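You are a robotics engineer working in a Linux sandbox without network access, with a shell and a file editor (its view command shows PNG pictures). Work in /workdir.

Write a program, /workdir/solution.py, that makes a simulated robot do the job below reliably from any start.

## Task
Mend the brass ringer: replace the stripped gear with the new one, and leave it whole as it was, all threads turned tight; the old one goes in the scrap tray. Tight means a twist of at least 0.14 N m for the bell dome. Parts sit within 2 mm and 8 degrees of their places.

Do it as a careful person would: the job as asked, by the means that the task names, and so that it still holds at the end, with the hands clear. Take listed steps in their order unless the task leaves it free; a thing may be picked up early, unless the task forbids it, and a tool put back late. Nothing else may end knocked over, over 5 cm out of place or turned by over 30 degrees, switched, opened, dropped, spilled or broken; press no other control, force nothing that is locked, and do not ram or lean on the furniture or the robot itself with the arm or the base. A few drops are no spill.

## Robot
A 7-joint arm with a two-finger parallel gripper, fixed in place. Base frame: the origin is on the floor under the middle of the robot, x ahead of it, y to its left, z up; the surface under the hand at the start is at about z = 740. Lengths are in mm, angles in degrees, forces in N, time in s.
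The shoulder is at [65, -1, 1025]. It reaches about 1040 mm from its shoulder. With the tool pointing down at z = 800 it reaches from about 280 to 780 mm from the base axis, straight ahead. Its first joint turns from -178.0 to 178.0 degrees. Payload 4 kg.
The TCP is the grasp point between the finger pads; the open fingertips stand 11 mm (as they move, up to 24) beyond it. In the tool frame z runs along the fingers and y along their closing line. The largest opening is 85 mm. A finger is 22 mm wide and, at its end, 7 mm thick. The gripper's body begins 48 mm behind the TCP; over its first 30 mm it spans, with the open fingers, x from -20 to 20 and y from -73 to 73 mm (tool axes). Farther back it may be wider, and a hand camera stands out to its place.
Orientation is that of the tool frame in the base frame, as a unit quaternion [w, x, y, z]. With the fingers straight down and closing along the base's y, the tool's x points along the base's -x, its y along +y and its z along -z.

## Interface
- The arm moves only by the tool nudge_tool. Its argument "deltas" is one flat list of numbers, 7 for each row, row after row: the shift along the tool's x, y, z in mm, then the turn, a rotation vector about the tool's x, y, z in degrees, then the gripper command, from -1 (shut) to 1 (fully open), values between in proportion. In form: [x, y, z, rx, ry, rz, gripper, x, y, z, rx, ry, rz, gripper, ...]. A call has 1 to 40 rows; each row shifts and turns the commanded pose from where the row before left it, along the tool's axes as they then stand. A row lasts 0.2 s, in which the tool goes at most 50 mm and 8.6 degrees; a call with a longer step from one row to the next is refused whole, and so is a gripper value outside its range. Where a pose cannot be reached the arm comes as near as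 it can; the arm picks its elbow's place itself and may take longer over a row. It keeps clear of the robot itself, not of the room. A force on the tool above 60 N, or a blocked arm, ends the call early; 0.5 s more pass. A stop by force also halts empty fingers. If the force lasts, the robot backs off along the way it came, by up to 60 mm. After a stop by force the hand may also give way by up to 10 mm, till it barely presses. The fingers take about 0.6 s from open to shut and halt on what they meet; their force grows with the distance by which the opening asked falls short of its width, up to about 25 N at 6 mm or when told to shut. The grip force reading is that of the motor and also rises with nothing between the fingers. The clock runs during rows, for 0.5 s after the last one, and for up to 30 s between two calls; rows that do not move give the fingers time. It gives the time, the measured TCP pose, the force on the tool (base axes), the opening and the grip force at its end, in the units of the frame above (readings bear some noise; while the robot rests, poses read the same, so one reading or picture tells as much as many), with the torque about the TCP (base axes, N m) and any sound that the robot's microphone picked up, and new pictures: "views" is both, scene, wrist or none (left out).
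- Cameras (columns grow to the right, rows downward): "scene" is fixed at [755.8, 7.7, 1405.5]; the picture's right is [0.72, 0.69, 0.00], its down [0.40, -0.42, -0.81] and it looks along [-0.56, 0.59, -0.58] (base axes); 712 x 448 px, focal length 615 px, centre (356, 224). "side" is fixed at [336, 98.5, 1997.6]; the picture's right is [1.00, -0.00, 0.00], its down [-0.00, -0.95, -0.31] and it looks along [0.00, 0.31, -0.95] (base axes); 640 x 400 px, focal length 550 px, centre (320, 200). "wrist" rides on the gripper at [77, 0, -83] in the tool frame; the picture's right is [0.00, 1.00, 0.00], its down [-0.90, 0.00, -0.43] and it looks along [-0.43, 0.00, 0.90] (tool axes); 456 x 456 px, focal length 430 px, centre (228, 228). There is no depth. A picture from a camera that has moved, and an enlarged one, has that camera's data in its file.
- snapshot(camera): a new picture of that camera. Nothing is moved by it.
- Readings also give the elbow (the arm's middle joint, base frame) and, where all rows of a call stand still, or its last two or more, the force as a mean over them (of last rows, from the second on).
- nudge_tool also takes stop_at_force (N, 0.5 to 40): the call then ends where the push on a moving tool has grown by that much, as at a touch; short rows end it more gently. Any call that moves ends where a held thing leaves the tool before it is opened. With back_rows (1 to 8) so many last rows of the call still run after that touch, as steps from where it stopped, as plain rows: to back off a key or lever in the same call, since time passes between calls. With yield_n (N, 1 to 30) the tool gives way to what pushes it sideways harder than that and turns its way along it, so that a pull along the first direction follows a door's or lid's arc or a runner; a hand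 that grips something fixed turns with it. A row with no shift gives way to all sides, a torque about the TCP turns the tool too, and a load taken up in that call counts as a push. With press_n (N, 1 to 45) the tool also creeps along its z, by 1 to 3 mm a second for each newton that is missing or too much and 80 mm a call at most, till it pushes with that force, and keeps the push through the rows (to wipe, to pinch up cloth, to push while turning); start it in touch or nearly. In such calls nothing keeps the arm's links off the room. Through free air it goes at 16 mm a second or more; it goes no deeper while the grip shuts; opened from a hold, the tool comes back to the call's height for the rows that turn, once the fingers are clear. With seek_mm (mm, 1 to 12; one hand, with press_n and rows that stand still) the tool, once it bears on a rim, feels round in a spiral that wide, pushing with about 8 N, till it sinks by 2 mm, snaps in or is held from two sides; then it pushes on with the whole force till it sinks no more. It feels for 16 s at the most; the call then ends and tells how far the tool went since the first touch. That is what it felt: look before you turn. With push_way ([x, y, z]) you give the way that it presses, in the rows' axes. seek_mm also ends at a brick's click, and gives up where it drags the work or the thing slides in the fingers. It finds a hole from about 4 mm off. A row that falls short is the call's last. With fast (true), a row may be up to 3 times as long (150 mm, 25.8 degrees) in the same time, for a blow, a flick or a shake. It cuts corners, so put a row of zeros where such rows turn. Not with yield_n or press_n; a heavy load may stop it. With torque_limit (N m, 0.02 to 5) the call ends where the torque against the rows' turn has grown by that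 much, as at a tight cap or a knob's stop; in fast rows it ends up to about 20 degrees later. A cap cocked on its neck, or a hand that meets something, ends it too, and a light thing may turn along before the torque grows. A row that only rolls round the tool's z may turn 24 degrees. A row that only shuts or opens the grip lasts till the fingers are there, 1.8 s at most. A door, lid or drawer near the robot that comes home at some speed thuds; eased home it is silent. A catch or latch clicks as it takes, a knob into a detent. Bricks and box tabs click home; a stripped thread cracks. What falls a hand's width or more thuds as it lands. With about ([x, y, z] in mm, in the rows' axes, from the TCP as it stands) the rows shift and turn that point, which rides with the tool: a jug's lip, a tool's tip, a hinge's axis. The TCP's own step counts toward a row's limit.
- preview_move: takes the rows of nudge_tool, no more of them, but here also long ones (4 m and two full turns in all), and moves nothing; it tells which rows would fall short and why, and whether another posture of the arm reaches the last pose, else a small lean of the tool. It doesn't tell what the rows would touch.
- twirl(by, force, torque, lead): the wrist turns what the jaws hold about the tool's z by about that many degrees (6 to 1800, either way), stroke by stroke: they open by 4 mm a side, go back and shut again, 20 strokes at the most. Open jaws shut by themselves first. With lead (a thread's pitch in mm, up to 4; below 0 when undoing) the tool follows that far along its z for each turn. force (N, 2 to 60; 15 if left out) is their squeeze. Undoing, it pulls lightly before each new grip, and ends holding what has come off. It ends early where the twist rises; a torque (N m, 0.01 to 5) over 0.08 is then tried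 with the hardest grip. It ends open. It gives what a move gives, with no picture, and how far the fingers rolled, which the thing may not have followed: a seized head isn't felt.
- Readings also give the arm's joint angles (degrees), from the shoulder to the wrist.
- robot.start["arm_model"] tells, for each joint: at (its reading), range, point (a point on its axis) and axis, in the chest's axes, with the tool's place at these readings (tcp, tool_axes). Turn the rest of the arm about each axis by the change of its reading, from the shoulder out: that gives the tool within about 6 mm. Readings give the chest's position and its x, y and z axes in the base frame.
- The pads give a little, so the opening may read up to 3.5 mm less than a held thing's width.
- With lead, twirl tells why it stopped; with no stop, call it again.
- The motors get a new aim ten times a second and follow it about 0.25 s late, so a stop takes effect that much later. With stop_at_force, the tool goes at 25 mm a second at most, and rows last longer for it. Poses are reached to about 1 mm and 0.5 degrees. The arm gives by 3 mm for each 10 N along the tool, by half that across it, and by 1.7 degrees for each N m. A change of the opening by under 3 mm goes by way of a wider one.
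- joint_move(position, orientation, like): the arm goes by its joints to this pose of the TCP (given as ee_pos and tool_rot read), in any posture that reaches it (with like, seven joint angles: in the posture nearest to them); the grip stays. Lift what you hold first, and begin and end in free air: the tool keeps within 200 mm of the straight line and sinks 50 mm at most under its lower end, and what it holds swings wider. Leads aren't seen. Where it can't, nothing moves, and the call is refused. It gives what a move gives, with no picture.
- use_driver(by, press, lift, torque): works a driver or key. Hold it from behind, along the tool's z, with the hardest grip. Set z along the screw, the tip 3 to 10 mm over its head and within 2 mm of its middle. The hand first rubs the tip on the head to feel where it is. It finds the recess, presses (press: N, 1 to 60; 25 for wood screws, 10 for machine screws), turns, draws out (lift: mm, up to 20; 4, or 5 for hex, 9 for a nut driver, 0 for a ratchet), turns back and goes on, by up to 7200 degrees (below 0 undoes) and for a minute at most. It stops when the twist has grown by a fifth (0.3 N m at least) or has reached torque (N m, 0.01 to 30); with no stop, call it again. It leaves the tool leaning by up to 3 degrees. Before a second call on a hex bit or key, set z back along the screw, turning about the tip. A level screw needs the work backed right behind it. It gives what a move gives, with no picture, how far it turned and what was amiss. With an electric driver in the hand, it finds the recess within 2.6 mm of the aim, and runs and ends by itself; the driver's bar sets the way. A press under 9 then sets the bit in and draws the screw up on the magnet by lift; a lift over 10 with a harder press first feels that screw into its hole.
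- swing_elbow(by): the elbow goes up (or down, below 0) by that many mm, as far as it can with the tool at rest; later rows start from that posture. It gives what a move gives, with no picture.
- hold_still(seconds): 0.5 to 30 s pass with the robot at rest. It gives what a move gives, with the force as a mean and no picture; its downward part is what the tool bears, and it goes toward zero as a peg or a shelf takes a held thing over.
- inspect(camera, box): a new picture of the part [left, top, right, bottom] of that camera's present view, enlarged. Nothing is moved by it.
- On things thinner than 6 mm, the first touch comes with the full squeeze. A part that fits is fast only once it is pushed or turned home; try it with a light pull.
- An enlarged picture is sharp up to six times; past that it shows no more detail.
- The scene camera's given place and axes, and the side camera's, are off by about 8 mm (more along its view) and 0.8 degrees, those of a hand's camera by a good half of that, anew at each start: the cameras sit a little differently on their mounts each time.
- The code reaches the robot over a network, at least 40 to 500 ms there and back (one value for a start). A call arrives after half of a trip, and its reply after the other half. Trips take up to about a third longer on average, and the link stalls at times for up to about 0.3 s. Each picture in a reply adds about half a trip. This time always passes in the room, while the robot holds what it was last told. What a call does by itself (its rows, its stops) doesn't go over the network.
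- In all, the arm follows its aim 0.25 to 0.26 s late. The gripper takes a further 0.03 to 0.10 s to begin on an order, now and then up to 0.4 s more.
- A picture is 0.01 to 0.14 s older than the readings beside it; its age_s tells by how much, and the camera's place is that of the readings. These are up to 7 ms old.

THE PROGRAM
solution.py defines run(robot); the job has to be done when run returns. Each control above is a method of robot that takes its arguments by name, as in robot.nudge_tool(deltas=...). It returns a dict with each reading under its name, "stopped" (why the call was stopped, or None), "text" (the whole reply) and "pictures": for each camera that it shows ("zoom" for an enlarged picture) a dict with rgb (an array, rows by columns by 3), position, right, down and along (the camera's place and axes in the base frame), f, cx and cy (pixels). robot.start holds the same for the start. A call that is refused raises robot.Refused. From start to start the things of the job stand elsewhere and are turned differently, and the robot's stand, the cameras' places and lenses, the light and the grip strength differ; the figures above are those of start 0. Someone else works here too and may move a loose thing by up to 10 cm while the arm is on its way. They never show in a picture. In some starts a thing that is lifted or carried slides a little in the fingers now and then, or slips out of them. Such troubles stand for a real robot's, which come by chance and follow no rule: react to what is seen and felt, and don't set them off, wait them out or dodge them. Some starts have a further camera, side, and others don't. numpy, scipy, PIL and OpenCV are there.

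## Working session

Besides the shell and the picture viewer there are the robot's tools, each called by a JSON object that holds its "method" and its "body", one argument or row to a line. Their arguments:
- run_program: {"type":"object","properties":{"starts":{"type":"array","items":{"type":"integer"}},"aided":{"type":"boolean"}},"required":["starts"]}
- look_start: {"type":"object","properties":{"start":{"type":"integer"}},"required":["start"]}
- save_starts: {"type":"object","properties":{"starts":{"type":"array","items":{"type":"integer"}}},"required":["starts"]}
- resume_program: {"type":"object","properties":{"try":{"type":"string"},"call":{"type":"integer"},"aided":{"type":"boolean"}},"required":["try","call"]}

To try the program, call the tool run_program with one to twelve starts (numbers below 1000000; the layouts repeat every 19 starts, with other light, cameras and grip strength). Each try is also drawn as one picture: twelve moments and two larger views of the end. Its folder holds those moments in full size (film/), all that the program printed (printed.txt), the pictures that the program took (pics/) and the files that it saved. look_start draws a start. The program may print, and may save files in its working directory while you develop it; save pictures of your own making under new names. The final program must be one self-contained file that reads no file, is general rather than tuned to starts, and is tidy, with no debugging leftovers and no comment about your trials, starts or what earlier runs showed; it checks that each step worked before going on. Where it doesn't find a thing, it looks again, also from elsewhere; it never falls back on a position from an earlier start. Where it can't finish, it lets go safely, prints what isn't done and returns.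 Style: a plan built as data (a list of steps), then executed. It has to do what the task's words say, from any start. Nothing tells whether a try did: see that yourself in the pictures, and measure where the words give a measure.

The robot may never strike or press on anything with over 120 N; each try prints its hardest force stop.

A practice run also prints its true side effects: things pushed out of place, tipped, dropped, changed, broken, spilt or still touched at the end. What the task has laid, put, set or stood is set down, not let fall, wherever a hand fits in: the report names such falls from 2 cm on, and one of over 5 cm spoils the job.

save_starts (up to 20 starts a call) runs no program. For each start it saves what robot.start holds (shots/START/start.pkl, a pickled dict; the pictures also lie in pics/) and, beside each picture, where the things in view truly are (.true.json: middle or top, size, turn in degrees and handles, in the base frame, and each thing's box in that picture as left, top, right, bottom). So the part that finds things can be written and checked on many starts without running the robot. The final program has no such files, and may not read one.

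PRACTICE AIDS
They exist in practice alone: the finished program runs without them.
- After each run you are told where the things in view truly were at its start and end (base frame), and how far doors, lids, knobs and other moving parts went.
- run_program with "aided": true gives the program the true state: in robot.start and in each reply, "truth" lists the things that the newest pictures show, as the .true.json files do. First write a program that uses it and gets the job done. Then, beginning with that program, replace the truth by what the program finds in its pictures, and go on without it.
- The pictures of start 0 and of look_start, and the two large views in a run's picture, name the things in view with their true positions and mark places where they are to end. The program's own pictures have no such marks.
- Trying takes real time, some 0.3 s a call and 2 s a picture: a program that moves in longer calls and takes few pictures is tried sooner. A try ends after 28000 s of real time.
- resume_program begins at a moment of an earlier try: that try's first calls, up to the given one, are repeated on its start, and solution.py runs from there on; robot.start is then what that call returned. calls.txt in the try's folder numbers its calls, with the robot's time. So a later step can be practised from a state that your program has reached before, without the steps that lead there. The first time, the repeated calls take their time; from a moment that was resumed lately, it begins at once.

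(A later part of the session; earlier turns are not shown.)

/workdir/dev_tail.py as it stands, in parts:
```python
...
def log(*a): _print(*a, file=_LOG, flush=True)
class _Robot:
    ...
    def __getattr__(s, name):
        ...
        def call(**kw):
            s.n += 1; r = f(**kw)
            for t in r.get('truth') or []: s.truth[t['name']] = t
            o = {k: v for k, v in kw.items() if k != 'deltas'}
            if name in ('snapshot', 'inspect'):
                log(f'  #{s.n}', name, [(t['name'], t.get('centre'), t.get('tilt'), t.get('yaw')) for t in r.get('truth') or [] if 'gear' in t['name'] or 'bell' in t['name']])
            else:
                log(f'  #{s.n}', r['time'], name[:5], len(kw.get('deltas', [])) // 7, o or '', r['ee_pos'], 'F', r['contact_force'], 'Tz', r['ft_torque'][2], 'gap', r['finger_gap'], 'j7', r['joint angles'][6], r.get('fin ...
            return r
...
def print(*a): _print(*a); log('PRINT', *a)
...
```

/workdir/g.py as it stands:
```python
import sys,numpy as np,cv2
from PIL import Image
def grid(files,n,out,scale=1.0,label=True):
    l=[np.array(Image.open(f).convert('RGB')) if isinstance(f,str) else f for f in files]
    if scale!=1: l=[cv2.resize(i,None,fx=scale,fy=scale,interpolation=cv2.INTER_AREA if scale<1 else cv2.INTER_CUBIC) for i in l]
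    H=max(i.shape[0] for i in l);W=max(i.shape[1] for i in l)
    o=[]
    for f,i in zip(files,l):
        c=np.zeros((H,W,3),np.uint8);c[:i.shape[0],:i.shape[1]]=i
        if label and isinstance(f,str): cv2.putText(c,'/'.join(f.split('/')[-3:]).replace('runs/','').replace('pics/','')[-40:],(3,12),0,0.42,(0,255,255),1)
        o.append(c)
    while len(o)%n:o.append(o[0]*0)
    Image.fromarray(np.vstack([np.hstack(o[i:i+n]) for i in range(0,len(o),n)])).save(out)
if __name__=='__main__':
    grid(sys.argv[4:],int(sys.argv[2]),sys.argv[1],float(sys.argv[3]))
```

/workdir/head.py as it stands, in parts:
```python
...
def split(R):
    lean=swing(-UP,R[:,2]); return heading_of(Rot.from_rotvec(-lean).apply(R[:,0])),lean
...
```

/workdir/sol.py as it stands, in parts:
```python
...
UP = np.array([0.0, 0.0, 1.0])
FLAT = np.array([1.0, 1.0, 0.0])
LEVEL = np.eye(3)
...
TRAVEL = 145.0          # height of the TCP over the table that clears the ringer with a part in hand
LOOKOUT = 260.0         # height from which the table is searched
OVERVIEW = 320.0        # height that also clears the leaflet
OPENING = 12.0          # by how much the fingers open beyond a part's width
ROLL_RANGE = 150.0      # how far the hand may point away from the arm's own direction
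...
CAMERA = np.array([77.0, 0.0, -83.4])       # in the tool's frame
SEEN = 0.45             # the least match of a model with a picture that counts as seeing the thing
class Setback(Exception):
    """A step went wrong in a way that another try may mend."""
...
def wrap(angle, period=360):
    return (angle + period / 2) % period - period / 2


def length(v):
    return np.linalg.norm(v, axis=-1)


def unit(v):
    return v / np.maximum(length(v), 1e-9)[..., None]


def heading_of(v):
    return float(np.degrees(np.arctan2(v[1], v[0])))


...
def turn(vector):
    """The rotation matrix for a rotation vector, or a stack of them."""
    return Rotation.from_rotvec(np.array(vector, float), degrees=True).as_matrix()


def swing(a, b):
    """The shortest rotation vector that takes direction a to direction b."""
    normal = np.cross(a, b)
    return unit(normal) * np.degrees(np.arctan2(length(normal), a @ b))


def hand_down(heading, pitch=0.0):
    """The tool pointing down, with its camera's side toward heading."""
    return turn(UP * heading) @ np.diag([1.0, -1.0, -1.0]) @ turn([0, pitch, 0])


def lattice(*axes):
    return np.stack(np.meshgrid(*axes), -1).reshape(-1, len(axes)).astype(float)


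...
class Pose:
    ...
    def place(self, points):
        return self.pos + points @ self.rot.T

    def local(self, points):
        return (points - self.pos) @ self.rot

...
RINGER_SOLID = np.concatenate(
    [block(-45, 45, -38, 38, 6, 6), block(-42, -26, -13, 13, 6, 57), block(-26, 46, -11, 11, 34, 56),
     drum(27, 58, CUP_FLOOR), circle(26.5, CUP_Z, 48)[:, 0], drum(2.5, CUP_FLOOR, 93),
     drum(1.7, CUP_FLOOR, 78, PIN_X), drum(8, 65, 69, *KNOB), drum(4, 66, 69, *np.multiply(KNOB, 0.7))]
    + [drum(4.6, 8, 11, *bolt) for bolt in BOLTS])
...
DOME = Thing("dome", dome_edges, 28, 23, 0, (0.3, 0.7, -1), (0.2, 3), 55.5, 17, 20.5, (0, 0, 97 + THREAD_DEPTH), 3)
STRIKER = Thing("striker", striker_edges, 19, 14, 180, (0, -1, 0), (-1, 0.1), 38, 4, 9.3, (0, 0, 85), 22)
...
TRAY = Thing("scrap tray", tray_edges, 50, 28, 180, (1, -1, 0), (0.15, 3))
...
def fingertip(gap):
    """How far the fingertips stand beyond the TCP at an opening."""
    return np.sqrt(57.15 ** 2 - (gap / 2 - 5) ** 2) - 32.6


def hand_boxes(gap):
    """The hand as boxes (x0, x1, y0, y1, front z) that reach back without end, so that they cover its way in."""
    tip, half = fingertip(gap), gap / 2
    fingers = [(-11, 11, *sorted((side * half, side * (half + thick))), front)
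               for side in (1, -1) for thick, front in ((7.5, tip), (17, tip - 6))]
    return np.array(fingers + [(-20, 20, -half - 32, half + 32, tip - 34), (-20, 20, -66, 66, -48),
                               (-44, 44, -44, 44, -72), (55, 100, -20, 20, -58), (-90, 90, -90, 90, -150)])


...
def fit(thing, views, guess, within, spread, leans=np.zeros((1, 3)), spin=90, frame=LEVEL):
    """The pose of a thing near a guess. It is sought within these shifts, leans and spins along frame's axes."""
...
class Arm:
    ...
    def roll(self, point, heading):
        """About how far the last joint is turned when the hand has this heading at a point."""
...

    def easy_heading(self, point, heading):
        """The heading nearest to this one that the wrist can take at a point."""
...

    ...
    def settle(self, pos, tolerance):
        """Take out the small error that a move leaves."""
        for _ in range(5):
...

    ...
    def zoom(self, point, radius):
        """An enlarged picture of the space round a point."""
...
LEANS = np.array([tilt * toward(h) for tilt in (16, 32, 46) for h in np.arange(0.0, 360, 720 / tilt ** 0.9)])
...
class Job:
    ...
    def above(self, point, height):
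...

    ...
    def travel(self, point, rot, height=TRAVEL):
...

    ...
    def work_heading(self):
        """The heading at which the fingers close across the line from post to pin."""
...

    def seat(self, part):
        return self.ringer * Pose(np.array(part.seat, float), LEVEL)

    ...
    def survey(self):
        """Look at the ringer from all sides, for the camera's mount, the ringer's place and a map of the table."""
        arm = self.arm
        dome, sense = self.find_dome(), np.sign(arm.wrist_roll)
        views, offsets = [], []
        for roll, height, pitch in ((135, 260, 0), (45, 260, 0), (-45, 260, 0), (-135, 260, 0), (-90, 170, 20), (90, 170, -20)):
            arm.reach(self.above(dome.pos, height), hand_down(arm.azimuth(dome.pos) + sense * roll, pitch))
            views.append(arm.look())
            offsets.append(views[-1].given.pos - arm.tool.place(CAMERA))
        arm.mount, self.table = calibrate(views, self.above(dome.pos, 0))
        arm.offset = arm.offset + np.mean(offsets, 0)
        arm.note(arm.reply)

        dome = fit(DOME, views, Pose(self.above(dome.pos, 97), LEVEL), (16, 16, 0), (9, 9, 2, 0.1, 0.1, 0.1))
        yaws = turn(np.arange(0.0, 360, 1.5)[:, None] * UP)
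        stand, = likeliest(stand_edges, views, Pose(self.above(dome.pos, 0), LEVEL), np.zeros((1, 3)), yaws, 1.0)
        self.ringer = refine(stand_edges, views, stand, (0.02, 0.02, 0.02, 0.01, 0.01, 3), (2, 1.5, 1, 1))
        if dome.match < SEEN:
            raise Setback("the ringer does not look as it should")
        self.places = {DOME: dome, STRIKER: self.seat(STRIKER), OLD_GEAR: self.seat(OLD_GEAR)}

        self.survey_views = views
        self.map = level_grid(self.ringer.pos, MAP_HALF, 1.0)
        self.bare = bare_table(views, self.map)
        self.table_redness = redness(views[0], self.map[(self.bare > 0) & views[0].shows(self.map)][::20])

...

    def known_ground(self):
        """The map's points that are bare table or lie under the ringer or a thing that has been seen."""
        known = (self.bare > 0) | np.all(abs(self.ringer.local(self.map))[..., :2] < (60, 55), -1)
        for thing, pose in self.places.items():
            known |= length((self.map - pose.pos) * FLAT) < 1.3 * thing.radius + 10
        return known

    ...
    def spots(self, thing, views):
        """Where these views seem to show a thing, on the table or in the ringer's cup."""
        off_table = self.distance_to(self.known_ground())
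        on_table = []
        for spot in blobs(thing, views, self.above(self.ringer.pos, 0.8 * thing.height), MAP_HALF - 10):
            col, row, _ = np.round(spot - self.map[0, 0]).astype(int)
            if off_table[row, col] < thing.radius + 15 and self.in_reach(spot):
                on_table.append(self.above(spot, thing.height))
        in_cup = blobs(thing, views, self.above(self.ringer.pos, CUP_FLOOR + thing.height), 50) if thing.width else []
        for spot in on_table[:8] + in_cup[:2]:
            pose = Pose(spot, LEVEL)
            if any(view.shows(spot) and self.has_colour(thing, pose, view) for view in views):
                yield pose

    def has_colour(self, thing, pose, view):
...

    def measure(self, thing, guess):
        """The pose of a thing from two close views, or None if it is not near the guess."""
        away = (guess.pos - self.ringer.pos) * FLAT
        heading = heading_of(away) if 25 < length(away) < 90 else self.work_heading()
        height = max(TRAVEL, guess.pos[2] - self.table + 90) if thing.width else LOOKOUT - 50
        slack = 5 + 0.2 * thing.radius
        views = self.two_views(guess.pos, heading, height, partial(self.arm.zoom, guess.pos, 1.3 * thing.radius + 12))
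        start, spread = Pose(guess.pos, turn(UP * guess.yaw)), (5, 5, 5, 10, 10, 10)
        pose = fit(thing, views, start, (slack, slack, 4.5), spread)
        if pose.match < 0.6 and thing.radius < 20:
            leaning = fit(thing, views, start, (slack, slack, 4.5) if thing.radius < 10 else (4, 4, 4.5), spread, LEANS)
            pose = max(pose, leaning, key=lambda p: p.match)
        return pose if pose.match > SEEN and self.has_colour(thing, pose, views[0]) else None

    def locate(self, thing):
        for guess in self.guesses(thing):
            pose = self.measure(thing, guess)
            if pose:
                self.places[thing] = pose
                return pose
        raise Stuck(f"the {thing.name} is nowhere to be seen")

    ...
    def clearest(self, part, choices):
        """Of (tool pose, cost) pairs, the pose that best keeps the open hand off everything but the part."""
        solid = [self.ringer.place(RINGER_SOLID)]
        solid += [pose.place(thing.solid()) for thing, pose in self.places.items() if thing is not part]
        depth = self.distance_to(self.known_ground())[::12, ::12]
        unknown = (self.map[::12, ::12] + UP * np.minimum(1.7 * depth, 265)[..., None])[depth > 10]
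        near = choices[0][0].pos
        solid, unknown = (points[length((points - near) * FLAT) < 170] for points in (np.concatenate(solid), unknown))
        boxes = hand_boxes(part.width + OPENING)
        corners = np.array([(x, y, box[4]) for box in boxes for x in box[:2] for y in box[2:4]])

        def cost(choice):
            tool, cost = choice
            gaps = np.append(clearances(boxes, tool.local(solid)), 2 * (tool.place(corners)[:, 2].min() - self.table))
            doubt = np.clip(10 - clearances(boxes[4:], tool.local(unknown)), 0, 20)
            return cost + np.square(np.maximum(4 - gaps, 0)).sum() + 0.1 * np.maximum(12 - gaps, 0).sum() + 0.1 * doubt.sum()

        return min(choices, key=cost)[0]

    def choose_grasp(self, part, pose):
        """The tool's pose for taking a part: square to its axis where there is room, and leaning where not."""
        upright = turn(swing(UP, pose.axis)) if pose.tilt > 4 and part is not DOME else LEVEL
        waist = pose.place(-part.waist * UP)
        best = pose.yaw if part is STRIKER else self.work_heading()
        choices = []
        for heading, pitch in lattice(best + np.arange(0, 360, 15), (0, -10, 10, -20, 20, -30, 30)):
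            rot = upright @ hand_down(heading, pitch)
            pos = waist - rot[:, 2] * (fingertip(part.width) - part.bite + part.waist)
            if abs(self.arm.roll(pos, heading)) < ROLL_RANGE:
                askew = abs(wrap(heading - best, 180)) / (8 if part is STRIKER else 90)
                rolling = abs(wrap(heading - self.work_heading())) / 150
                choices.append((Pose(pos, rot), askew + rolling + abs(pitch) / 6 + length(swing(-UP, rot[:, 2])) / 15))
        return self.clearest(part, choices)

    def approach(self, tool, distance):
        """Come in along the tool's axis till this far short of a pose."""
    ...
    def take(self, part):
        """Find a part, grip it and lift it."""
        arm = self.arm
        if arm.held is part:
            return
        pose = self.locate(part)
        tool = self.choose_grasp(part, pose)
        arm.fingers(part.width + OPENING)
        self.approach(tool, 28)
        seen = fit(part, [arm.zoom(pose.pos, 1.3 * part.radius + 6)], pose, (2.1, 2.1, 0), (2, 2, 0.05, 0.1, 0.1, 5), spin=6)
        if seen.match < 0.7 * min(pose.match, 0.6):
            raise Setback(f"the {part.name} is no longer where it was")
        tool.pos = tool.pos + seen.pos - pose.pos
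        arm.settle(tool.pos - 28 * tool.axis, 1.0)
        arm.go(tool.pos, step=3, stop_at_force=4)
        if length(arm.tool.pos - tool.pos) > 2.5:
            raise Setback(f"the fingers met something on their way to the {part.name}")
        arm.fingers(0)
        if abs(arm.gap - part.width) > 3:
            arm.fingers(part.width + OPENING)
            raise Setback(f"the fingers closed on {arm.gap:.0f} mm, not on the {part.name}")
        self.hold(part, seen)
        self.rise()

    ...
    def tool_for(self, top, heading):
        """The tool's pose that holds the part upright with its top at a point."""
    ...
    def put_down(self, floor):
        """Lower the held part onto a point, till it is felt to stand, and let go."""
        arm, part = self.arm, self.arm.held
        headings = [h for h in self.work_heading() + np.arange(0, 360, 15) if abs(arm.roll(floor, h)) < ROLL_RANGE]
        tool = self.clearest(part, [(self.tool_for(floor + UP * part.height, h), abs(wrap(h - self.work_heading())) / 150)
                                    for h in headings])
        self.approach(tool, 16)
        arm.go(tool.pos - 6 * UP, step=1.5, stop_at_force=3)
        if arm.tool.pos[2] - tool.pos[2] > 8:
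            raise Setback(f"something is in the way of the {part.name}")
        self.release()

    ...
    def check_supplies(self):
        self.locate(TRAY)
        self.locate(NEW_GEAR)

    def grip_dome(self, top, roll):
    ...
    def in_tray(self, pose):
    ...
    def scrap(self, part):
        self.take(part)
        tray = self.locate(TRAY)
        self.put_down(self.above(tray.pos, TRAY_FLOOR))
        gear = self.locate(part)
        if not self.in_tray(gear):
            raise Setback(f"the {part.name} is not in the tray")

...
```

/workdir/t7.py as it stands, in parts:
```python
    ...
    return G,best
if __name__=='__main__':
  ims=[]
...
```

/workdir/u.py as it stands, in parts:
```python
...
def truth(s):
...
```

```bash
cd /workdir && python3 - <<'EOF'
s=open('sol.py').read()
def rep(a,b,n=1):
    global s
    assert s.count(a)==n,(s.count(a),a)
    s=s.replace(a,b)
rep('''def hand_boxes(gap):
    """The hand as boxes (x0, x1, y0, y1, front z) that reach back without end, so that they cover its way in."""
    tip, half = fingertip(gap), gap / 2
    fingers = [(-11, 11, *sorted((side * half, side * (half + thick))), front)
''','''def hand_boxes(width):
    """The room that the hand needs to come in and close on a part, as boxes (x0, x1, y0, y1, front z)."""
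    tip, half = fingertip(width), (width + OPENING) / 2
    fingers = [(-11, 11, *sorted((side * width / 2, side * (half + thick))), front)
''')
rep("boxes = hand_boxes(part.width + OPENING)","boxes = hand_boxes(part.width)")
rep('''        dome = fit(DOME, views, Pose(self.above(dome.pos, 97), LEVEL), (16, 16, 0), (9, 9, 2, 0.1, 0.1, 0.1))
''','''        dome = fit(DOME, views, Pose(self.above(dome.pos, 97), LEVEL), (16, 16, 0), (9, 9, 5, 0.1, 0.1, 0.1))
        self.table = dome.pos[2] - 97
''')
rep('''        for spot in on_table[:8] + in_cup[:2]:
''','''        for spot in sorted(on_table[:10], key=self.on_plate) + in_cup[:2]:
''')
rep('''    def known_ground(self):''','''    def on_plate(self, points, margin=0):
        return np.all(abs(self.ringer.local(points))[..., :2] < np.add((45, 38), margin), -1)

    def known_ground(self):''')
rep("np.all(abs(self.ringer.local(self.map))[..., :2] < (60, 55), -1)","self.on_plate(self.map, 16)")
a=s.index('    def measure(self'); b=s.index('    def locate(self')
s=s[:a]+'''    def measure(self, thing, guess):
        """The pose of a thing from a close view, or None if it is not near the guess."""
        arm, away = self.arm, (guess.pos - self.ringer.pos) * FLAT
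        heading = heading_of(away) if 25 < length(away) < 90 else self.work_heading()
        height = max(TRAVEL, guess.pos[2] - self.table + 70) if thing.width else LOOKOUT - 50
        self.travel(guess.pos, hand_down(arm.easy_heading(guess.pos, heading)), height)
        views = [arm.zoom(guess.pos, 1.3 * thing.radius + 12)]
        slack, spread = 7 + 0.2 * thing.radius, (5, 5, 5, 10, 10, 10)
        pose = fit(thing, views, Pose(guess.pos, turn(UP * guess.yaw)), (slack, slack, 0), spread)
        if pose.match < 0.7 and thing.radius < 20:
            leaning = fit(thing, views, Pose(guess.pos, turn(UP * pose.yaw)), (slack, slack, 0), spread, LEANS, 12)
            pose = max(pose, leaning, key=lambda p: p.match)
        return pose if pose.match > SEEN and self.has_colour(thing, pose, views[0]) else None

'''+s[b:]
rep('''        upright = turn(swing(UP, pose.axis)) if pose.tilt > 4 and part is not DOME else LEVEL
        waist = pose.place(-part.waist * UP)
        best = pose.yaw if part is STRIKER else self.work_heading()
        choices = []
        for heading, pitch in lattice(best + np.arange(0, 360, 15), (0, -10, 10, -20, 20, -30, 30)):
''','''        upright = turn(swing(UP, pose.axis)) if pose.tilt > 4 and part is not DOME else LEVEL
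        waist = pose.place(-part.waist * UP)
        best = pose.yaw if part is STRIKER else self.work_heading()
        choices = []
        if length(pose.pos - self.seat(part).pos) < 4:
            ways = lattice([best, best + 180], [0])
        else:
            ways = lattice(best + np.arange(0, 360, 15), (0, -10, 10, -20, 20, -30, 30))
        for heading, pitch in ways:
''')
rep("(2.1, 2.1, 0), (2, 2, 0.05, 0.1, 0.1, 5), spin=6)","(2.1, 2.1, 0), (2, 2, 0.5, 0.1, 0.1, 5), spin=6)")
rep('''            arm.fingers(part.width + OPENING)
            raise Setback(f"the fingers closed on {arm.gap:.0f} mm, not on the {part.name}")
''','''            arm.fingers(part.width + OPENING)
            raise Setback(f"the fingers did not close on the {part.name}")
''')
rep('''        gear = self.locate(part)
        if not self.in_tray(gear):
''','''        self.locate(TRAY)
        if not self.in_tray(self.locate(part)):
''')
open('sol.py','w').write(s)
EOF
cat sol.py dev_tail.py > solution.py; python3 -c "import sol"
```

```text
(no output)
```

{"method": "run_program", "body": {
  "starts": [2],
  "aided": true
}}

```text
start 2: the program ran to its end; ended at 359 s after 172 calls; force stops 0; side effects: none; picture: runs/022_start2/film.png
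truly, at the start (base frame, mm): new gear middle [290.0, 506.0, 746.0], turned -176.0 degrees; bell dome middle [280.0, 568.0, 826.0], turned 0.0 degrees; scrap tray top [428.0, 499.0, 744.0], turned 84.0 degrees; scrap tray middle [428.0, 499.0, 754.0], turned 84.0 degrees
truly, at the end (base frame, mm): new gear middle [290.0, 506.0, 746.0], turned -176.0 degrees; bell striker middle [214.0, 475.0, 747.0], turned 0.0 degrees; bell dome middle [156.0, 553.0, 752.0], turned 179.0 degrees; stripped gear middle [426.0, 499.0, 750.0], turned 0.0 degrees; scrap tray top [428.0, 499.0, 744.0], turned 84.0 degrees; scrap tray middle [428.0, 499.0, 754.0], turned 84.0 degrees; leaflet middle [219.0, 733.0, 873.0], turned 4.0 degrees
fit the new gear: the new gear is no longer where it was
fit the new gear: the new gear is no longer where it was
fit the new gear: the new gear is no longer where it was
fit the new gear: the new gear is no longer where it was
fit the new gear: the new gear is no longer where it was
fit the new gear: the new gear is no longer where it was
Not done: fit the new gear; fit the striker; put the dome on; screw the dome tight; take the hand away
```

```bash
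cd /workdir && awk '/===== put the stripped/,0' runs/022_start2/log.txt | sed -e 's/\[(.new gear.*//' | cut -c1-200 | head -90
```

```text
===== put the stripped gear in the scrap tray 83
  #84 205.2 nudge 1  [211.7, 474.1, 888.5] F [-0.3, 0.2, 0.3] Tz -0.04 gap 50.0 j7 -67.9  
  #85 206.7 nudge 4  [294.8, 567.9, 889.3] F [-0.2, 0.3, -0.2] Tz 0.01 gap 50.0 j7 -63.6  
  #86 inspect 
fit stripped gear  <[296.09 568.39 818.49] tilt 0.0 yaw 0.0 m 0.00> -> <[296.72 567.58 818.92] tilt 0.3 yaw -7.4 m 0.81> 0.2s
measure  stripped gear -> <[296.72 567.58 818.92] tilt 0.3 yaw -7.4 m 0.81> 
choose_grasp  stripped gear -> <[296.73 567.6  838.17] tilt 0.0 yaw 0.0 m 0.00> 
  #87 208.5 nudge 2  [294.7, 567.5, 889.5] F [0.8, 0.3, -0.6] Tz -0.04 gap 28.8 j7 -64.0  
  #88 209.4 nudge 1  [295.4, 568.2, 885.7] F [0.0, -0.3, -0.1] Tz 0.0 gap 28.8 j7 -63.6  
  #89 211.0 nudge 4 {'stop_at_force': 6} [296.7, 566.9, 865.6] F [-0.3, 0.6, -0.2] Tz 0.0 gap 28.8 j7 -63.7  
  #90 inspect 
fit stripped gear  <[296.72 567.58 818.92] tilt 0.3 yaw -7.4 m 0.81> -> <[296.31 567.71 818.95] tilt 0.3 yaw -7.4 m 0.82> 0.2s
  #91 212.2 nudge 1  [295.9, 568.3, 866.5] F [-0.4, -0.1, 0.7] Tz -0.02 gap 28.8 j7 -63.8  
  #92 214.9 nudge 10 {'stop_at_force': 4} [294.9, 567.1, 837.9] F [-0.1, -0.2, 0.5] Tz -0.01 gap 28.8 j7 -63.7  
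  #93 216.3 nudge 2  [294.9, 567.5, 838.2] F [0.4, 2.1, -0.9] Tz -0.01 gap 16.3 j7 -63.7  
  #94 218.6 nudge 8  [294.3, 566.3, 868.4] F [-0.1, 0.5, -0.6] Tz 0.02 gap 16.3 j7 -63.9  
  #95 219.6 nudge 1  [294.1, 566.1, 885.1] F [0.2, -0.1, 0.1] Tz 0.0 gap 16.3 j7 -64.0  
  #96 221.8 nudge 8  [294.9, 567.4, 915.1] F [0.1, 0.3, 0.5] Tz -0.01 gap 16.3 j7 -64.2  
  #97 222.9 nudge 2  [295.1, 567.4, 951.4] F [1.4, 0.1, -0.5] Tz -0.01 gap 16.3 j7 -64.5  
  #98 224.9 nudge 6  [426.7, 498.4, 950.4] F [0.1, 0.0, 0.9] Tz 0.0 gap 16.3 j7 -50.6  
  #99 inspect 
fit scrap tray  <[426.84 498.85 766.51] tilt 0.0 yaw 83.4 m 0.00> -> <[427.27 498.74 766.16] tilt 0.6 yaw 83.5 m 0.97> 0.2s
measure  scrap tray -> <[427.27 498.74 766.16] tilt 0.6 yaw 83.5 m 0.97> 
  #100 226.7 nudge 3  [424.4, 500.5, 885.7] F [-0.5, 0.2, 0.7] Tz -0.01 gap 16.3 j7 -50.4  
  #101 228.1 nudge 4  [427.4, 497.7, 809.9] F [0.0, -0.8, 0.5] Tz 0.0 gap 16.3 j7 -50.1  
  #102 229.7 nudge 4 {'stop_at_force': 6} [425.3, 497.3, 791.8] F [0.3, 0.0, -0.3] Tz -0.04 gap 16.3 j7 -49.7  
  #103 233.1 nudge 15 {'stop_at_force': 3} [424.9, 499.0, 776.1] F [0.3, -0.8, 0.4] Tz -0.02 gap 16.3 j7 -49.7  stopped in row 14: the force on the tool changed by as much as was asked; the commanded 
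  #104 234.4 nudge 2  [424.1, 498.6, 776.2] F [-0.1, -0.1, 0.1] Tz -0.01 gap 28.9 j7 -49.7  
  #105 236.6 nudge 8  [424.8, 499.0, 806.6] F [0.1, 0.5, 1.0] Tz 0.01 gap 28.9 j7 -49.9  
  #106 238.1 nudge 4  [423.7, 499.5, 885.2] F [-0.8, 0.7, -1.5] Tz -0.01 gap 28.9 j7 -50.6  
  #107 240.3 nudge 8  [424.9, 499.6, 914.8] F [-0.6, 0.0, -0.4] Tz 0.0 gap 28.9 j7 -50.7  
  #108 241.4 nudge 2  [424.1, 498.9, 950.1] F [-0.2, 0.4, -0.3] Tz 0.01 gap 28.9 j7 -50.9  
  #109 242.3 nudge 1  [426.6, 499.0, 950.3] F [-0.1, -0.1, 0.1] Tz -0.01 gap 28.9 j7 -50.7  
  #110 inspect 
fit scrap tray  <[427.27 498.74 766.16] tilt 0.0 yaw 83.5 m 0.00> -> <[427.44 498.54 766.15] tilt 4.3 yaw 83.2 m 0.93> 0.2s
measure  scrap tray -> <[427.44 498.54 766.15] tilt 4.3 yaw 83.2 m 0.93> 
  #111 243.8 nudge 2  [425.7, 497.9, 887.5] F [-0.5, 1.0, 0.8] Tz -0.04 gap 28.9 j7 -51.1  
  #112 inspect 
fit stripped gear  <[426.31 499.22 756.85] tilt 0.0 yaw -7.1 m 0.00> -> <[426.49 499.06 756.91] tilt 0.1 yaw -7.1 m 0.85> 0.2s
measure  stripped gear -> <[426.49 499.06 756.91] tilt 0.1 yaw -7.1 m 0.85> 
ringer <[280.59 568.38 740.5 ] tilt 0.0 yaw 0.0 m 0.43> table 740.4947967696987 offset [1.02 0.18 0.05] mount [np.float64(2.709), np.float64(-3.039), np.float64(8.595), np.float64(-0.173), np.float64(
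===== inspect the bare pin 112
  #113 245.7 nudge 2  [425.6, 497.6, 887.0] F [0.2, 0.3, 0.0] Tz -0.02 gap 85.1 j7 -51.1  
  #114 247.1 nudge 4  [294.5, 570.8, 884.7] F [1.5, -0.2, 0.2] Tz 0.03 gap 85.1 j7 -64.6  
  #115 248.0 nudge 1  [295.3, 567.6, 878.9] F [-0.3, 0.4, 0.7] Tz -0.02 gap 85.1 j7 -64.2  
  #116 249.6 nudge 5 {'stop_at_force': 6} [295.4, 568.4, 857.7] F [0.0, -0.6, -1.2] Tz 0.0 gap 85.1 j7 -64.2  
  #117 inspect 
ringer <[281.18 567.79 740.87] tilt 0.0 yaw -0.1 m 0.00> table 740.4947967696987 offset [1.02 0.18 0.05] mount [np.float64(2.709), np.float64(-3.039), np.float64(8.595), np.float64(-0.173), np.float64
===== fit the new gear 117
  #118 252.0 nudge 7  [296.2, 567.8, 886.1] F [-0.6, -0.1, -0.4] Tz 0.0 gap 85.1 j7 -64.4  
  #119 254.8 nudge 11  [288.5, 504.7, 885.6] F [0.1, -1.7, 0.1] Tz 0.01 gap 85.1 j7 -133.2  
  #120 inspect 
fit new gear  <[290.23 505.75 753.07] tilt 0.0 yaw -3.0 m 0.00> -> <[290.47 505.74 753.17] tilt 0.1 yaw -3.1 m 0.98> 0.2s
measure  new gear -> <[290.47 505.74 753.17] tilt 0.1 yaw -3.1 m 0.98> 
choose_grasp  new gear -> <[288.53 502.39 772.08] tilt 10.0 yaw -120.1 m 0.00> 
  #121 257.1 nudge 2  [288.6, 504.7, 885.1] F [0.3, 0.3, -0.2] Tz 0.02 gap 28.4 j7 -133.5  
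  #122 261.6 nudge 19  [278.2, 485.3, 885.4] F [-0.2, 0.8, -0.6] Tz 0.02 gap 28.4 j7 -15.3  
  #123 263.0 nudge 4  [284.5, 495.2, 819.6] F [-0.6, 0.0, -0.9] Tz 0.0 gap 28.4 j7 -15.1  
  #124 264.7 nudge 5 {'stop_at_force': 6} [284.5, 498.1, 800.0] F [-0.2, -0.3, 0.7] Tz -0.04 gap 28.4 j7 -16.0  
  #125 inspect 
fit new gear  <[290.47 505.74 753.17] tilt 0.1 yaw -3.1 m 0.98> -> <[289.96 504.38 753.16] tilt 0.1 yaw -5.0 m 0.05> 0.2s
PRINT fit the new gear: the new gear is no longer where it was
  #126 267.4 nudge 8  [281.0, 493.7, 829.0] F [0.3, 0.3, 0.4] Tz 0.0 gap 28.9 j7 -15.6  
  #127 268.6 nudge 3  [276.8, 484.5, 886.4] F [0.2, 0.4, -0.3] Tz 0.0 gap 28.9 j7 -14.5  
  #128 273.1 nudge 19  [288.1, 506.3, 884.5] F [0.5, 0.6, 0.1] Tz -0.02 gap 28.4 j7 -132.6  
  #129 inspect 
fit new gear  <[290.47 505.74 753.17] tilt 0.0 yaw -3.1 m 0.00> -> <[290.15 506.16 753.58] tilt 0.1 yaw -3.1 m 0.98> 0.2s
measure  new gear -> <[290.15 506.16 753.58] tilt 0.1 yaw -3.1 m 0.98> 
choose_grasp  new gear -> <[288.22 502.82 772.49] tilt 10.0 yaw -120.1 m 0.00> 
  #130 275.0 nudge 2  [288.1, 506.4, 884.5] F [-0.3, -0.7, -0.8] Tz -0.03 gap 28.4 j7 -132.4  
  #131 279.4 nudge 19  [277.0, 485.6, 886.2] F [-0.4, -0.9, 0.4] Tz -0.01 gap 28.4 j7 -15.1  
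  #132 280.9 nudge 4  [282.3, 495.8, 818.9] F [-0.1, 0.8, -0.4] Tz -0.01 gap 28.4 j7 -16.2  
  #133 282.3 nudge 4 {'stop_at_force': 6} [285.4, 497.9, 799.7] F [-0.6, -0.2, -0.1] Tz 0.01 gap 28.4 j7 -16.6  
  #134 inspect 
fit new gear  <[290.15 506.16 753.58] tilt 0.1 yaw -3.1 m 0.98> -> <[289.68 505.47 753.6 ] tilt 0.1 yaw 0.5 m 0.05> 0.2s
PRINT fit the new gear: the new gear is no longer where it was
  #135 285.0 nudge 8  [283.3, 493.8, 830.4] F [0.2, -0.5, 0.5] Tz -0.01 gap 28.7 j7 -16.1  
  #136 286.3 nudge 3  [279.0, 485.4, 884.8] F [-0.3, -0.2, 0.6] Tz 0.04 gap 28.1 j7 -14.9  
  #137 290.7 nudge 19  [288.2, 506.2, 885.6] F [0.3, 0.4, -0.5] Tz -0.02 gap 28.1 j7 -132.5  
  #138 inspect 
fit new gear  <[290.15 506.16 753.58] tilt 0.0 yaw -3.1 m 0.00> -> <[290.31 505.81 753.09] tilt 0.1 yaw -3.1 m 0.98> 0.2s
measure  new gear -> <[290.31 505.81 753.09] tilt 0.1 yaw -3.1 m 0.98> 
choose_grasp  new gear -> <[288.38 502.47 772.01] tilt 10.0 yaw -120.1 m 0.00> 
  #139 292.7 nudge 2  [287.9, 506.2, 885.8] F [-0.4, -0.5, 0.0] Tz -0.03 gap 28.1 j7 -132.4  
  #140 297.3 nudge 19  [278.1, 484.6, 885.8] F [0.1, 0.3, 0.1] Tz -0.02 gap 28.1 j7 -14.6  
  #141 298.8 nudge 4  [283.2, 495.9, 819.1] F [-1.5, 0.6, -0.1] Tz 0.0 gap 28.1 j7 -15.7  
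  #142 300.2 nudge 4 {'stop_at_force': 6} [283.5, 497.0, 800.1] F [0.0, -0.2, -0.3] Tz -0.01 gap 28.1 j7 -16.0  
  #143 inspect 
fit new gear  <[290.31 505.81 753.09] tilt 0.1 yaw -3.1 m 0.98> -> <[292.17 508.13 753.1 ] tilt 0.1 yaw -2.9 m 0.05> 0.2s
PRINT fit the new gear: the new gear is no longer where it was
```

```bash
cd /workdir && cat > sheet.py <<'EOF'
"""usage: sheet.py RUN out.png call call ...   contact sheet of a run's pictures by call number"""
import sys,glob,re,cv2,numpy as np
def pics(run):
    calls=[l.split() for l in open(run+'/calls.txt')]
    files=sorted(f for f in glob.glob(run+'/pics/*.png') if not re.search(r'/000_',f))
    files.sort(key=lambda f:int(re.search(r'/(\d+)_[a-z]+\.png',f).group(1)))
    ns=[int(c[0]) for c in calls if c[-1] in('snapshot','inspect')]
    ns=ns[len(ns)-len(files):]
    return dict(zip(ns,files))
if __name__=='__main__':
    run=glob.glob('runs/'+sys.argv[1]+'*')[0]; P=pics(run); ims=[]
    for n in sys.argv[3:]:
        im=cv2.imread(P[int(n)]); im=cv2.resize(im,(400,400)) ; cv2.putText(im,n,(5,20),0,0.7,(0,0,255),2); ims.append(im)
    k=min(4,len(ims))
    while len(ims)%k: ims.append(ims[0]*0)
    cv2.imwrite(sys.argv[2],np.vstack([np.hstack(ims[i:i+k]) for i in range(0,len(ims),k)]))
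EOF
python3 sheet.py 022 v/a.png 90 112 117 120 125 134 99 110
```

```text
(no output)
```

View /workdir/v/a.png

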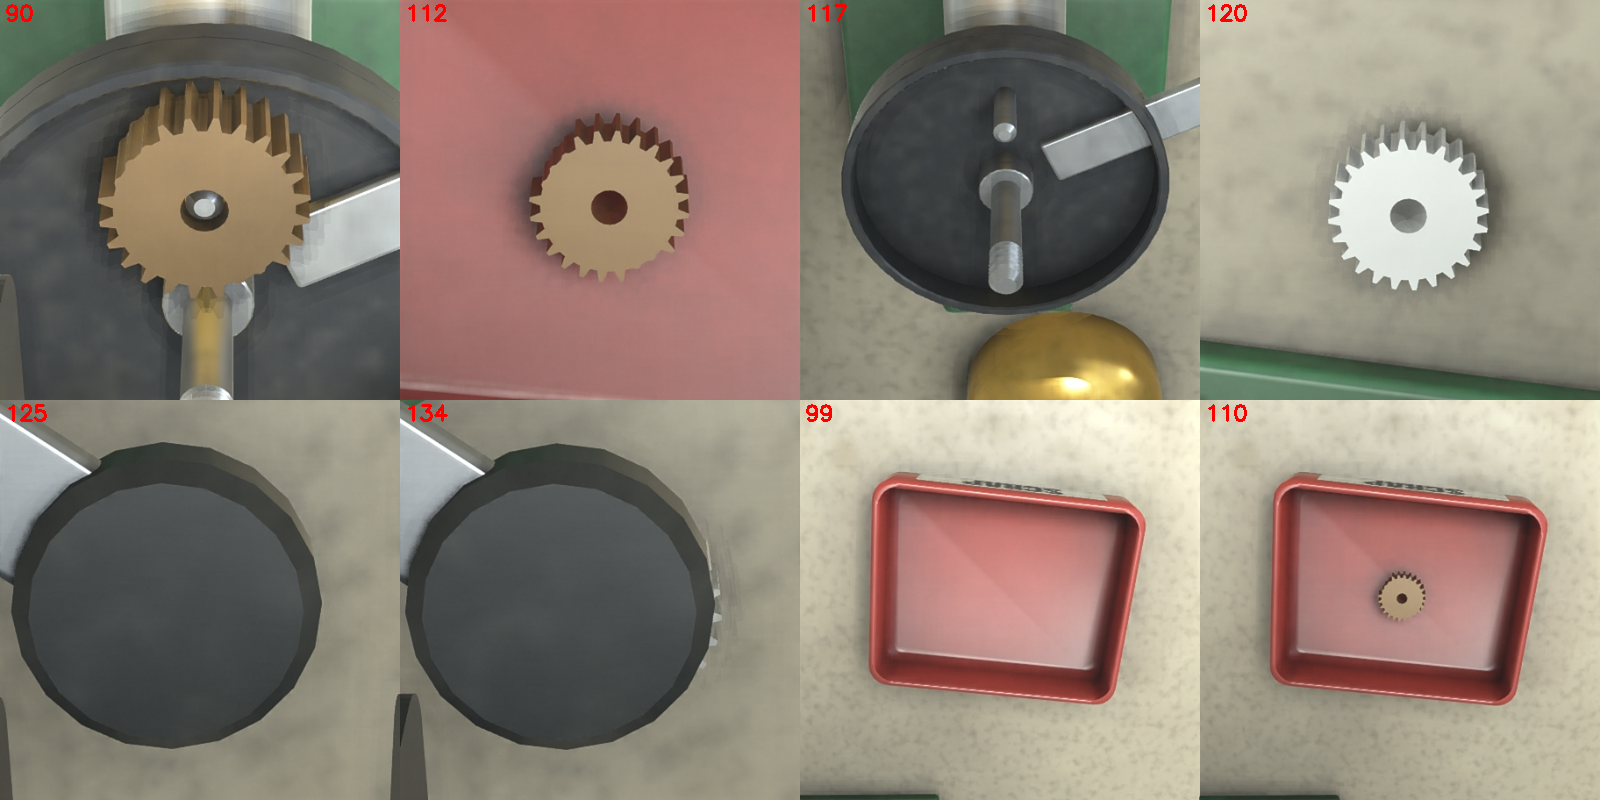

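```bash
cd /workdir && python3 - <<'EOF'
s=open('sol.py').read()
def rep(a,b,n=1):
    global s
    assert s.count(a)==n,(s.count(a),a)
    s=s.replace(a,b)
rep('''    def known_ground(self):''','''    def hidden(self, point, tool):
        """Whether the ringer stands between a point and the camera when the tool is at this pose."""
        sight, solid = unit(tool.place(CAMERA) - point), self.ringer.place(RINGER_SOLID) - point
        return np.any((solid @ sight > 25) & (length(np.cross(solid, sight)) < 11))

    def known_ground(self):''')
rep('''        arm, away = self.arm, (guess.pos - self.ringer.pos) * FLAT
        heading = heading_of(away) if 25 < length(away) < 90 else self.work_heading()
        height = max(TRAVEL, guess.pos[2] - self.table + 70) if thing.width else LOOKOUT - 50
        self.travel(guess.pos, hand_down(arm.easy_heading(guess.pos, heading)), height)
        views = [arm.zoom(guess.pos, 1.3 * thing.radius + 12)]
''','''        height = max(TRAVEL, guess.pos[2] - self.table + 70) if thing.width else LOOKOUT - 50
        tools = [Pose(self.above(guess.pos, height), hand_down(heading)) for heading in self.headings(guess.pos)]
        self.travel(guess.pos, min(tools, key=partial(self.hidden, guess.pos)).rot, height)
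        views = [self.arm.zoom(guess.pos, 1.3 * thing.radius + 12)]
''')
rep('''    def seat(self, part):''','''    def headings(self, point):
        """The headings that the hand can take at a point, the handiest first."""
        headings = self.work_heading() + np.array(sorted(range(-165, 181, 15), key=abs))
        return headings[abs(self.arm.roll(point, headings)) < ROLL_RANGE]

    def seat(self, part):''')
rep('''        headings = [h for h in self.work_heading() + np.arange(0, 360, 15) if abs(arm.roll(floor, h)) < ROLL_RANGE]
        tool = self.clearest(part, [(self.tool_for(floor + UP * part.height, h), abs(wrap(h - self.work_heading())) / 150)
                                    for h in headings])
''','''        tool = self.clearest(part, [(self.tool_for(floor + UP * part.height, heading), rank / 20)
                                    for rank, heading in enumerate(self.headings(floor))])
''')
rep('''                choices.append((Pose(pos, rot), askew + rolling + abs(pitch) / 6 + length(swing(-UP, rot[:, 2])) / 15))
''','''                leaning = abs(pitch) / 6 + length(swing(-UP, rot[:, 2])) / 15
                blind = 3 * self.hidden(pose.pos, Pose(pos - LAST_LOOK * rot[:, 2], rot))
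                choices.append((Pose(pos, rot), askew + rolling + leaning + blind))
''')
rep('''        self.approach(tool, 28)
''','''        self.approach(tool, LAST_LOOK)
''')
rep('''            raise Setback(f"the {part.name} is no longer where it was")
''','''            if not self.hidden(pose.pos, arm.tool):
                raise Setback(f"the {part.name} is no longer where it was")
            seen = pose
''')
rep("arm.settle(tool.pos - 28 * tool.axis, 1.0)","arm.settle(tool.pos - LAST_LOOK * tool.axis, 1.0)")
rep('''OPENING = 12.0 ''','''LAST_LOOK = 28.0        # how far short of a grasp the hand stops to look once more
OPENING = 12.0 ''')
open('sol.py','w').write(s)
EOF
cat sol.py dev_tail.py > solution.py; python3 -c "import sol"
cat > lg.sh <<'EOF'
#!/bin/bash
# lg.sh RUN [from-pattern] [to-pattern]
f=$(ls -d runs/$1*)/log.txt
awk -v a="${2:-=====}" -v b="${3:-NEVER}" '$0~a{p=1} p&&$0~b{exit} p' $f | sed -e "s/\[('.*//" -e 's/ mount \[.*//' -e 's/stopped in row/STOP/' -e 's/: the force on the tool changed.*//' -e "s/'stop_at_force'/sf/" -e 's/ m 0.00>/>/g' | cut -c1-${W:-190}
EOF
chmod +x lg.sh
```

```text
(no output)
```

{"method": "run_program", "body": {
  "starts": [2],
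  "aided": true
}}

```text
start 2: the program ran to its end; ended at 283 s after 145 calls; force stops 0; side effects: rb gear is still touched; picture: runs/023_start2/film.png
truly, at the start (base frame, mm): new gear middle [290.0, 506.0, 746.0], turned -176.0 degrees; bell dome middle [280.0, 568.0, 826.0], turned 0.0 degrees; scrap tray top [428.0, 499.0, 744.0], turned 84.0 degrees; scrap tray middle [428.0, 499.0, 754.0], turned 84.0 degrees
truly, at the end (base frame, mm): new gear middle [398.0, 577.0, 858.0], turned -103.0 degrees; bell striker middle [200.0, 486.0, 747.0], turned 0.0 degrees; bell dome middle [155.0, 565.0, 752.0], turned 168.0 degrees; stripped gear middle [427.0, 498.0, 750.0], turned 0.0 degrees; scrap tray top [428.0, 499.0, 744.0], turned 84.0 degrees; scrap tray middle [428.0, 499.0, 754.0], turned 84.0 degrees; leaflet middle [219.0, 733.0, 873.0], turned 4.0 degrees; swarf magnet middle [645.0, 503.0, 751.0], turned 0.0 degrees; brush wheel middle [684.0, 588.0, 765.0], turned 0.0 degrees; wiper pad middle [710.0, 493.0, 754.0], turned 0.0 degrees; brush stand middle [743.0, 588.0, 754.0], turned 0.0 degrees; brush wheel middle [752.0, 588.0, 765.0], turned 0.0 degrees; side brush middle [770.0, 498.0, 750.0], turned 0.0 degrees; guide roller middle [810.0, 588.0, 765.0], turned 0.0 degrees; side brush middle [825.0, 498.0, 750.0], turned 0.0 degrees
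fit the new gear: the hand did not get to [433. 607. 885.] (out of reach)
fit the new gear: the hand did not get to [432. 608. 885.] (out of reach)
fit the new gear: the hand did not get to [432. 608. 885.] (out of reach)
fit the new gear: the hand did not get to [433. 608. 885.] (out of reach)
fit the new gear: the hand did not get to [433. 608. 885.] (out of reach)
fit the new gear: the hand did not get to [433. 608. 885.] (out of reach)
While letting go: the hand did not get to [433. 608. 885.] (out of reach)
Not done: fit the new gear; fit the striker; put the dome on; screw the dome tight; take the hand away
```

```bash
cd /workdir && ./lg.sh 023 "inspect the bare" | head -50
```

```text
===== inspect the bare pin 114
  #115 243.7 nudge 2  [425.8, 499.0, 883.6] F [0.8, 0.2, 0.2] Tz -0.01 gap 85.2 j7 -50.7  
  #116 245.2 nudge 4  [295.0, 567.1, 884.1] F [0.8, 0.4, -0.6] Tz 0.01 gap 85.2 j7 -64.4  
  #117 246.0 nudge 1  [295.1, 568.3, 877.3] F [-0.7, -1.2, -0.1] Tz -0.01 gap 85.2 j7 -64.2  
  #118 247.6 nudge 4 {sf: 6} [295.8, 567.8, 857.4] F [-0.7, 0.5, -0.6] Tz 0.0 gap 85.2 j7 -64.2  
  #119 inspect 
ringer <[281.32 567.56 740.48] tilt 0.0 yaw -0.1> table 739.6771360042592 offset [1.   0.22 0.26]
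===== fit the new gear 119
  #120 249.9 nudge 7  [295.9, 567.8, 886.2] F [-1.7, 0.0, 0.9] Tz -0.01 gap 85.2 j7 -64.4  
  #121 250.9 nudge 2  [291.6, 502.1, 885.0] F [0.5, -0.7, 0.5] Tz -0.01 gap 85.2 j7 -61.6  
  #122 inspect 
fit new gear  <[291.01 504.69 752.49] tilt 0.0 yaw -3.1> -> <[290.88 505.33 752.7 ] tilt 0.2 yaw -3.1 m 0.98> 0.2s
measure  new gear -> <[290.88 505.33 752.7 ] tilt 0.2 yaw -3.1 m 0.98> 
choose_grasp  new gear -> <[292.84 497.98 770.61] tilt 20.0 yaw 104.9> 
  #123 253.3 nudge 2  [291.7, 502.6, 884.5] F [-0.1, 0.0, -1.2] Tz 0.02 gap 28.3 j7 -61.7  
  #124 256.4 nudge 12  [301.4, 458.9, 884.0] F [-0.1, -0.9, -0.5] Tz 0.01 gap 29.0 j7 -101.0  
  #125 257.8 nudge 4  [298.2, 481.7, 815.7] F [1.0, -0.6, 0.2] Tz 0.0 gap 29.0 j7 -96.5  
  #126 259.5 nudge 5 {sf: 6} [292.3, 489.2, 796.4] F [-0.4, 0.2, 0.3] Tz 0.02 gap 29.0 j7 -95.5  
  #127 inspect 
fit new gear  <[290.88 505.33 752.7 ] tilt 0.2 yaw -3.1 m 0.98> -> <[289.85 505.28 752.49] tilt 0.2 yaw -3.2 m 0.93> 0.2s
  #128 260.8 nudge 1  [292.9, 488.1, 796.0] F [0.5, -0.2, -0.5] Tz -0.03 gap 29.0 j7 -95.3  
  #129 263.4 nudge 10 {sf: 4} [290.1, 497.7, 769.4] F [0.3, 0.5, 0.7] Tz 0.0 gap 29.0 j7 -93.8  
  #130 264.7 nudge 2  [290.2, 497.8, 769.7] F [-0.2, -0.4, 0.0] Tz 0.0 gap 16.7 j7 -93.8  
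  #131 266.9 nudge 8  [292.5, 488.0, 798.4] F [0.1, 0.2, 0.6] Tz -0.02 gap 16.7 j7 -95.5  
  #132 268.6 nudge 5  [299.7, 456.5, 883.4] F [-0.2, 0.2, -0.7] Tz -0.01 gap 16.7 j7 -100.3  
  #133 inspect 
fit new gear  <[298.75 463.8  866.18] tilt 0.0 yaw -2.8> -> <[298.49 464.64 866.58] tilt 0.4 yaw -3.8 m 0.62> 0.2s
see_held  -> <[298.49 464.64 866.58] tilt 0.4 yaw -3.8> 
held_squarely  new gear -> False 
free_spot  new gear -> [383.73 595.11 739.68] 
  #134 272.9 nudge 15  [404.5, 577.0, 882.8] F [-0.3, -0.1, -0.5] Tz 0.01 gap 16.7 j7 -60.4  
PRINT fit the new gear: the hand did not get to [433. 607. 885.] (out of reach)
  #135 inspect 
fit new gear  <[398.34 577.53 865.51] tilt 3.7 yaw 67.2> -> <[399.25 576.76 865.21] tilt 4.0 yaw 67.0 m 0.57> 0.2s
fit new gear  <[398.34 577.53 865.51] tilt 3.7 yaw 67.2> -> <[397.03 576.96 863.7 ] tilt 3.3 yaw 67.2 m 0.61> 0.2s
see_held  -> <[397.03 576.96 863.7 ] tilt 3.3 yaw 67.2> 
held_squarely  new gear -> False 
free_spot  new gear -> [383.73 595.11 739.68] 
  #136 274.9 nudge 4  [404.4, 577.1, 882.9] F [-0.5, 0.5, -0.5] Tz -0.01 gap 16.7 j7 -60.1  
PRINT fit the new gear: the hand did not get to [432. 608. 885.] (out of reach)
  #137 inspect 
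fit new gear  <[396.94 576.97 863.8 ] tilt 3.3 yaw 67.7> -> <[396.82 577.03 863.95] tilt 3.2 yaw 67.7 m 0.62> 0.2s
see_held  -> <[396.82 577.03 863.95] tilt 3.2 yaw 67.7> 
held_squarely  new gear -> False 
free_spot  new gear -> [383.73 595.11 739.68] 
  #138 276.6 nudge 3  [404.8, 576.6, 883.0] F [-1.1, 0.0, 0.0] Tz 0.02 gap 16.7 j7 -59.4  
PRINT fit the new gear: the hand did not get to [432. 608. 885.] (out of reach)
  #139 inspect 
fit new gear  <[397.19 576.56 864.06] tilt 3.1 yaw 68.1> -> <[396.93 576.55 864.27] tilt 3.1 yaw 68.1 m 0.59> 0.2s
fit new gear  <[397.19 576.56 864.06] tilt 3.1 yaw 68.1> -> <[395.75 576.67 863.47] tilt 2.7 yaw 68.0 m 0.59> 0.2s
```

```bash
cd /workdir && python3 sheet.py 023 v/a.png 127 133 135 137; python3 - <<'EOF'
import pickle,numpy as np
from u import *
st=pickle.load(open('shots/2/start.pkl','rb'))
print(st['arm_model'])
for s in range(19):
    st=pickle.load(open(f'shots/{s}/start.pkl','rb')); T=truth(s)
    b=np.add(st['chest position'],st['arm_model']['point'][0])*FLAT
    print(s,b[:2].round(),[(k[:8],int(length((np.array(T[k]['centre'])-b)*FLAT))) for k in ('bell dome','new gear','scrap tray') if k in T])
EOF
```

```text
{'at': [51.03, 16.64, -1.32, 90.51, 0.39, 72.86, 127.59], 'range': [[-175.0, 175.0], [-126.0, 126.0], [-175.0, 175.0], [2.0, 145.0], [-175.0, 175.0], [-117.0, 117.0], [-175.0, 175.0]], 'point': [[60.0, 0.0, -128.4], [64.2, -3.4, 0.0], [107.0, 39.4, 201.6], [139.8, 90.2, 403.2], [256.3, 251.9, 341.8], [317.9, 332.2, 310.6], [317.8, 332.3, 143.1]], 'axis': [[0.0, 0.0, 1.0], [-0.7775, 0.6289, 0.0], [-0.18, -0.2226, -0.9581], [-0.7911, 0.6116, 0.0066], [-0.5829, -0.7572, 0.2947], [-0.7924, 0.61, 0.0], [0.0, -0.0001, 1.0]], 'slides': [False, False, False, False, False, False, False], 'tcp': [317.8, 332.3, 1.1], 'tool_axes':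 [[-1.0, 0.0, 0.0], [0.0, 1.0, 0.0001], [0.0, 0.0001, -1.0]]}Traceback (most recent call last):
  File "<stdin>", line 8, in <module>
KeyError: 'centre'
```

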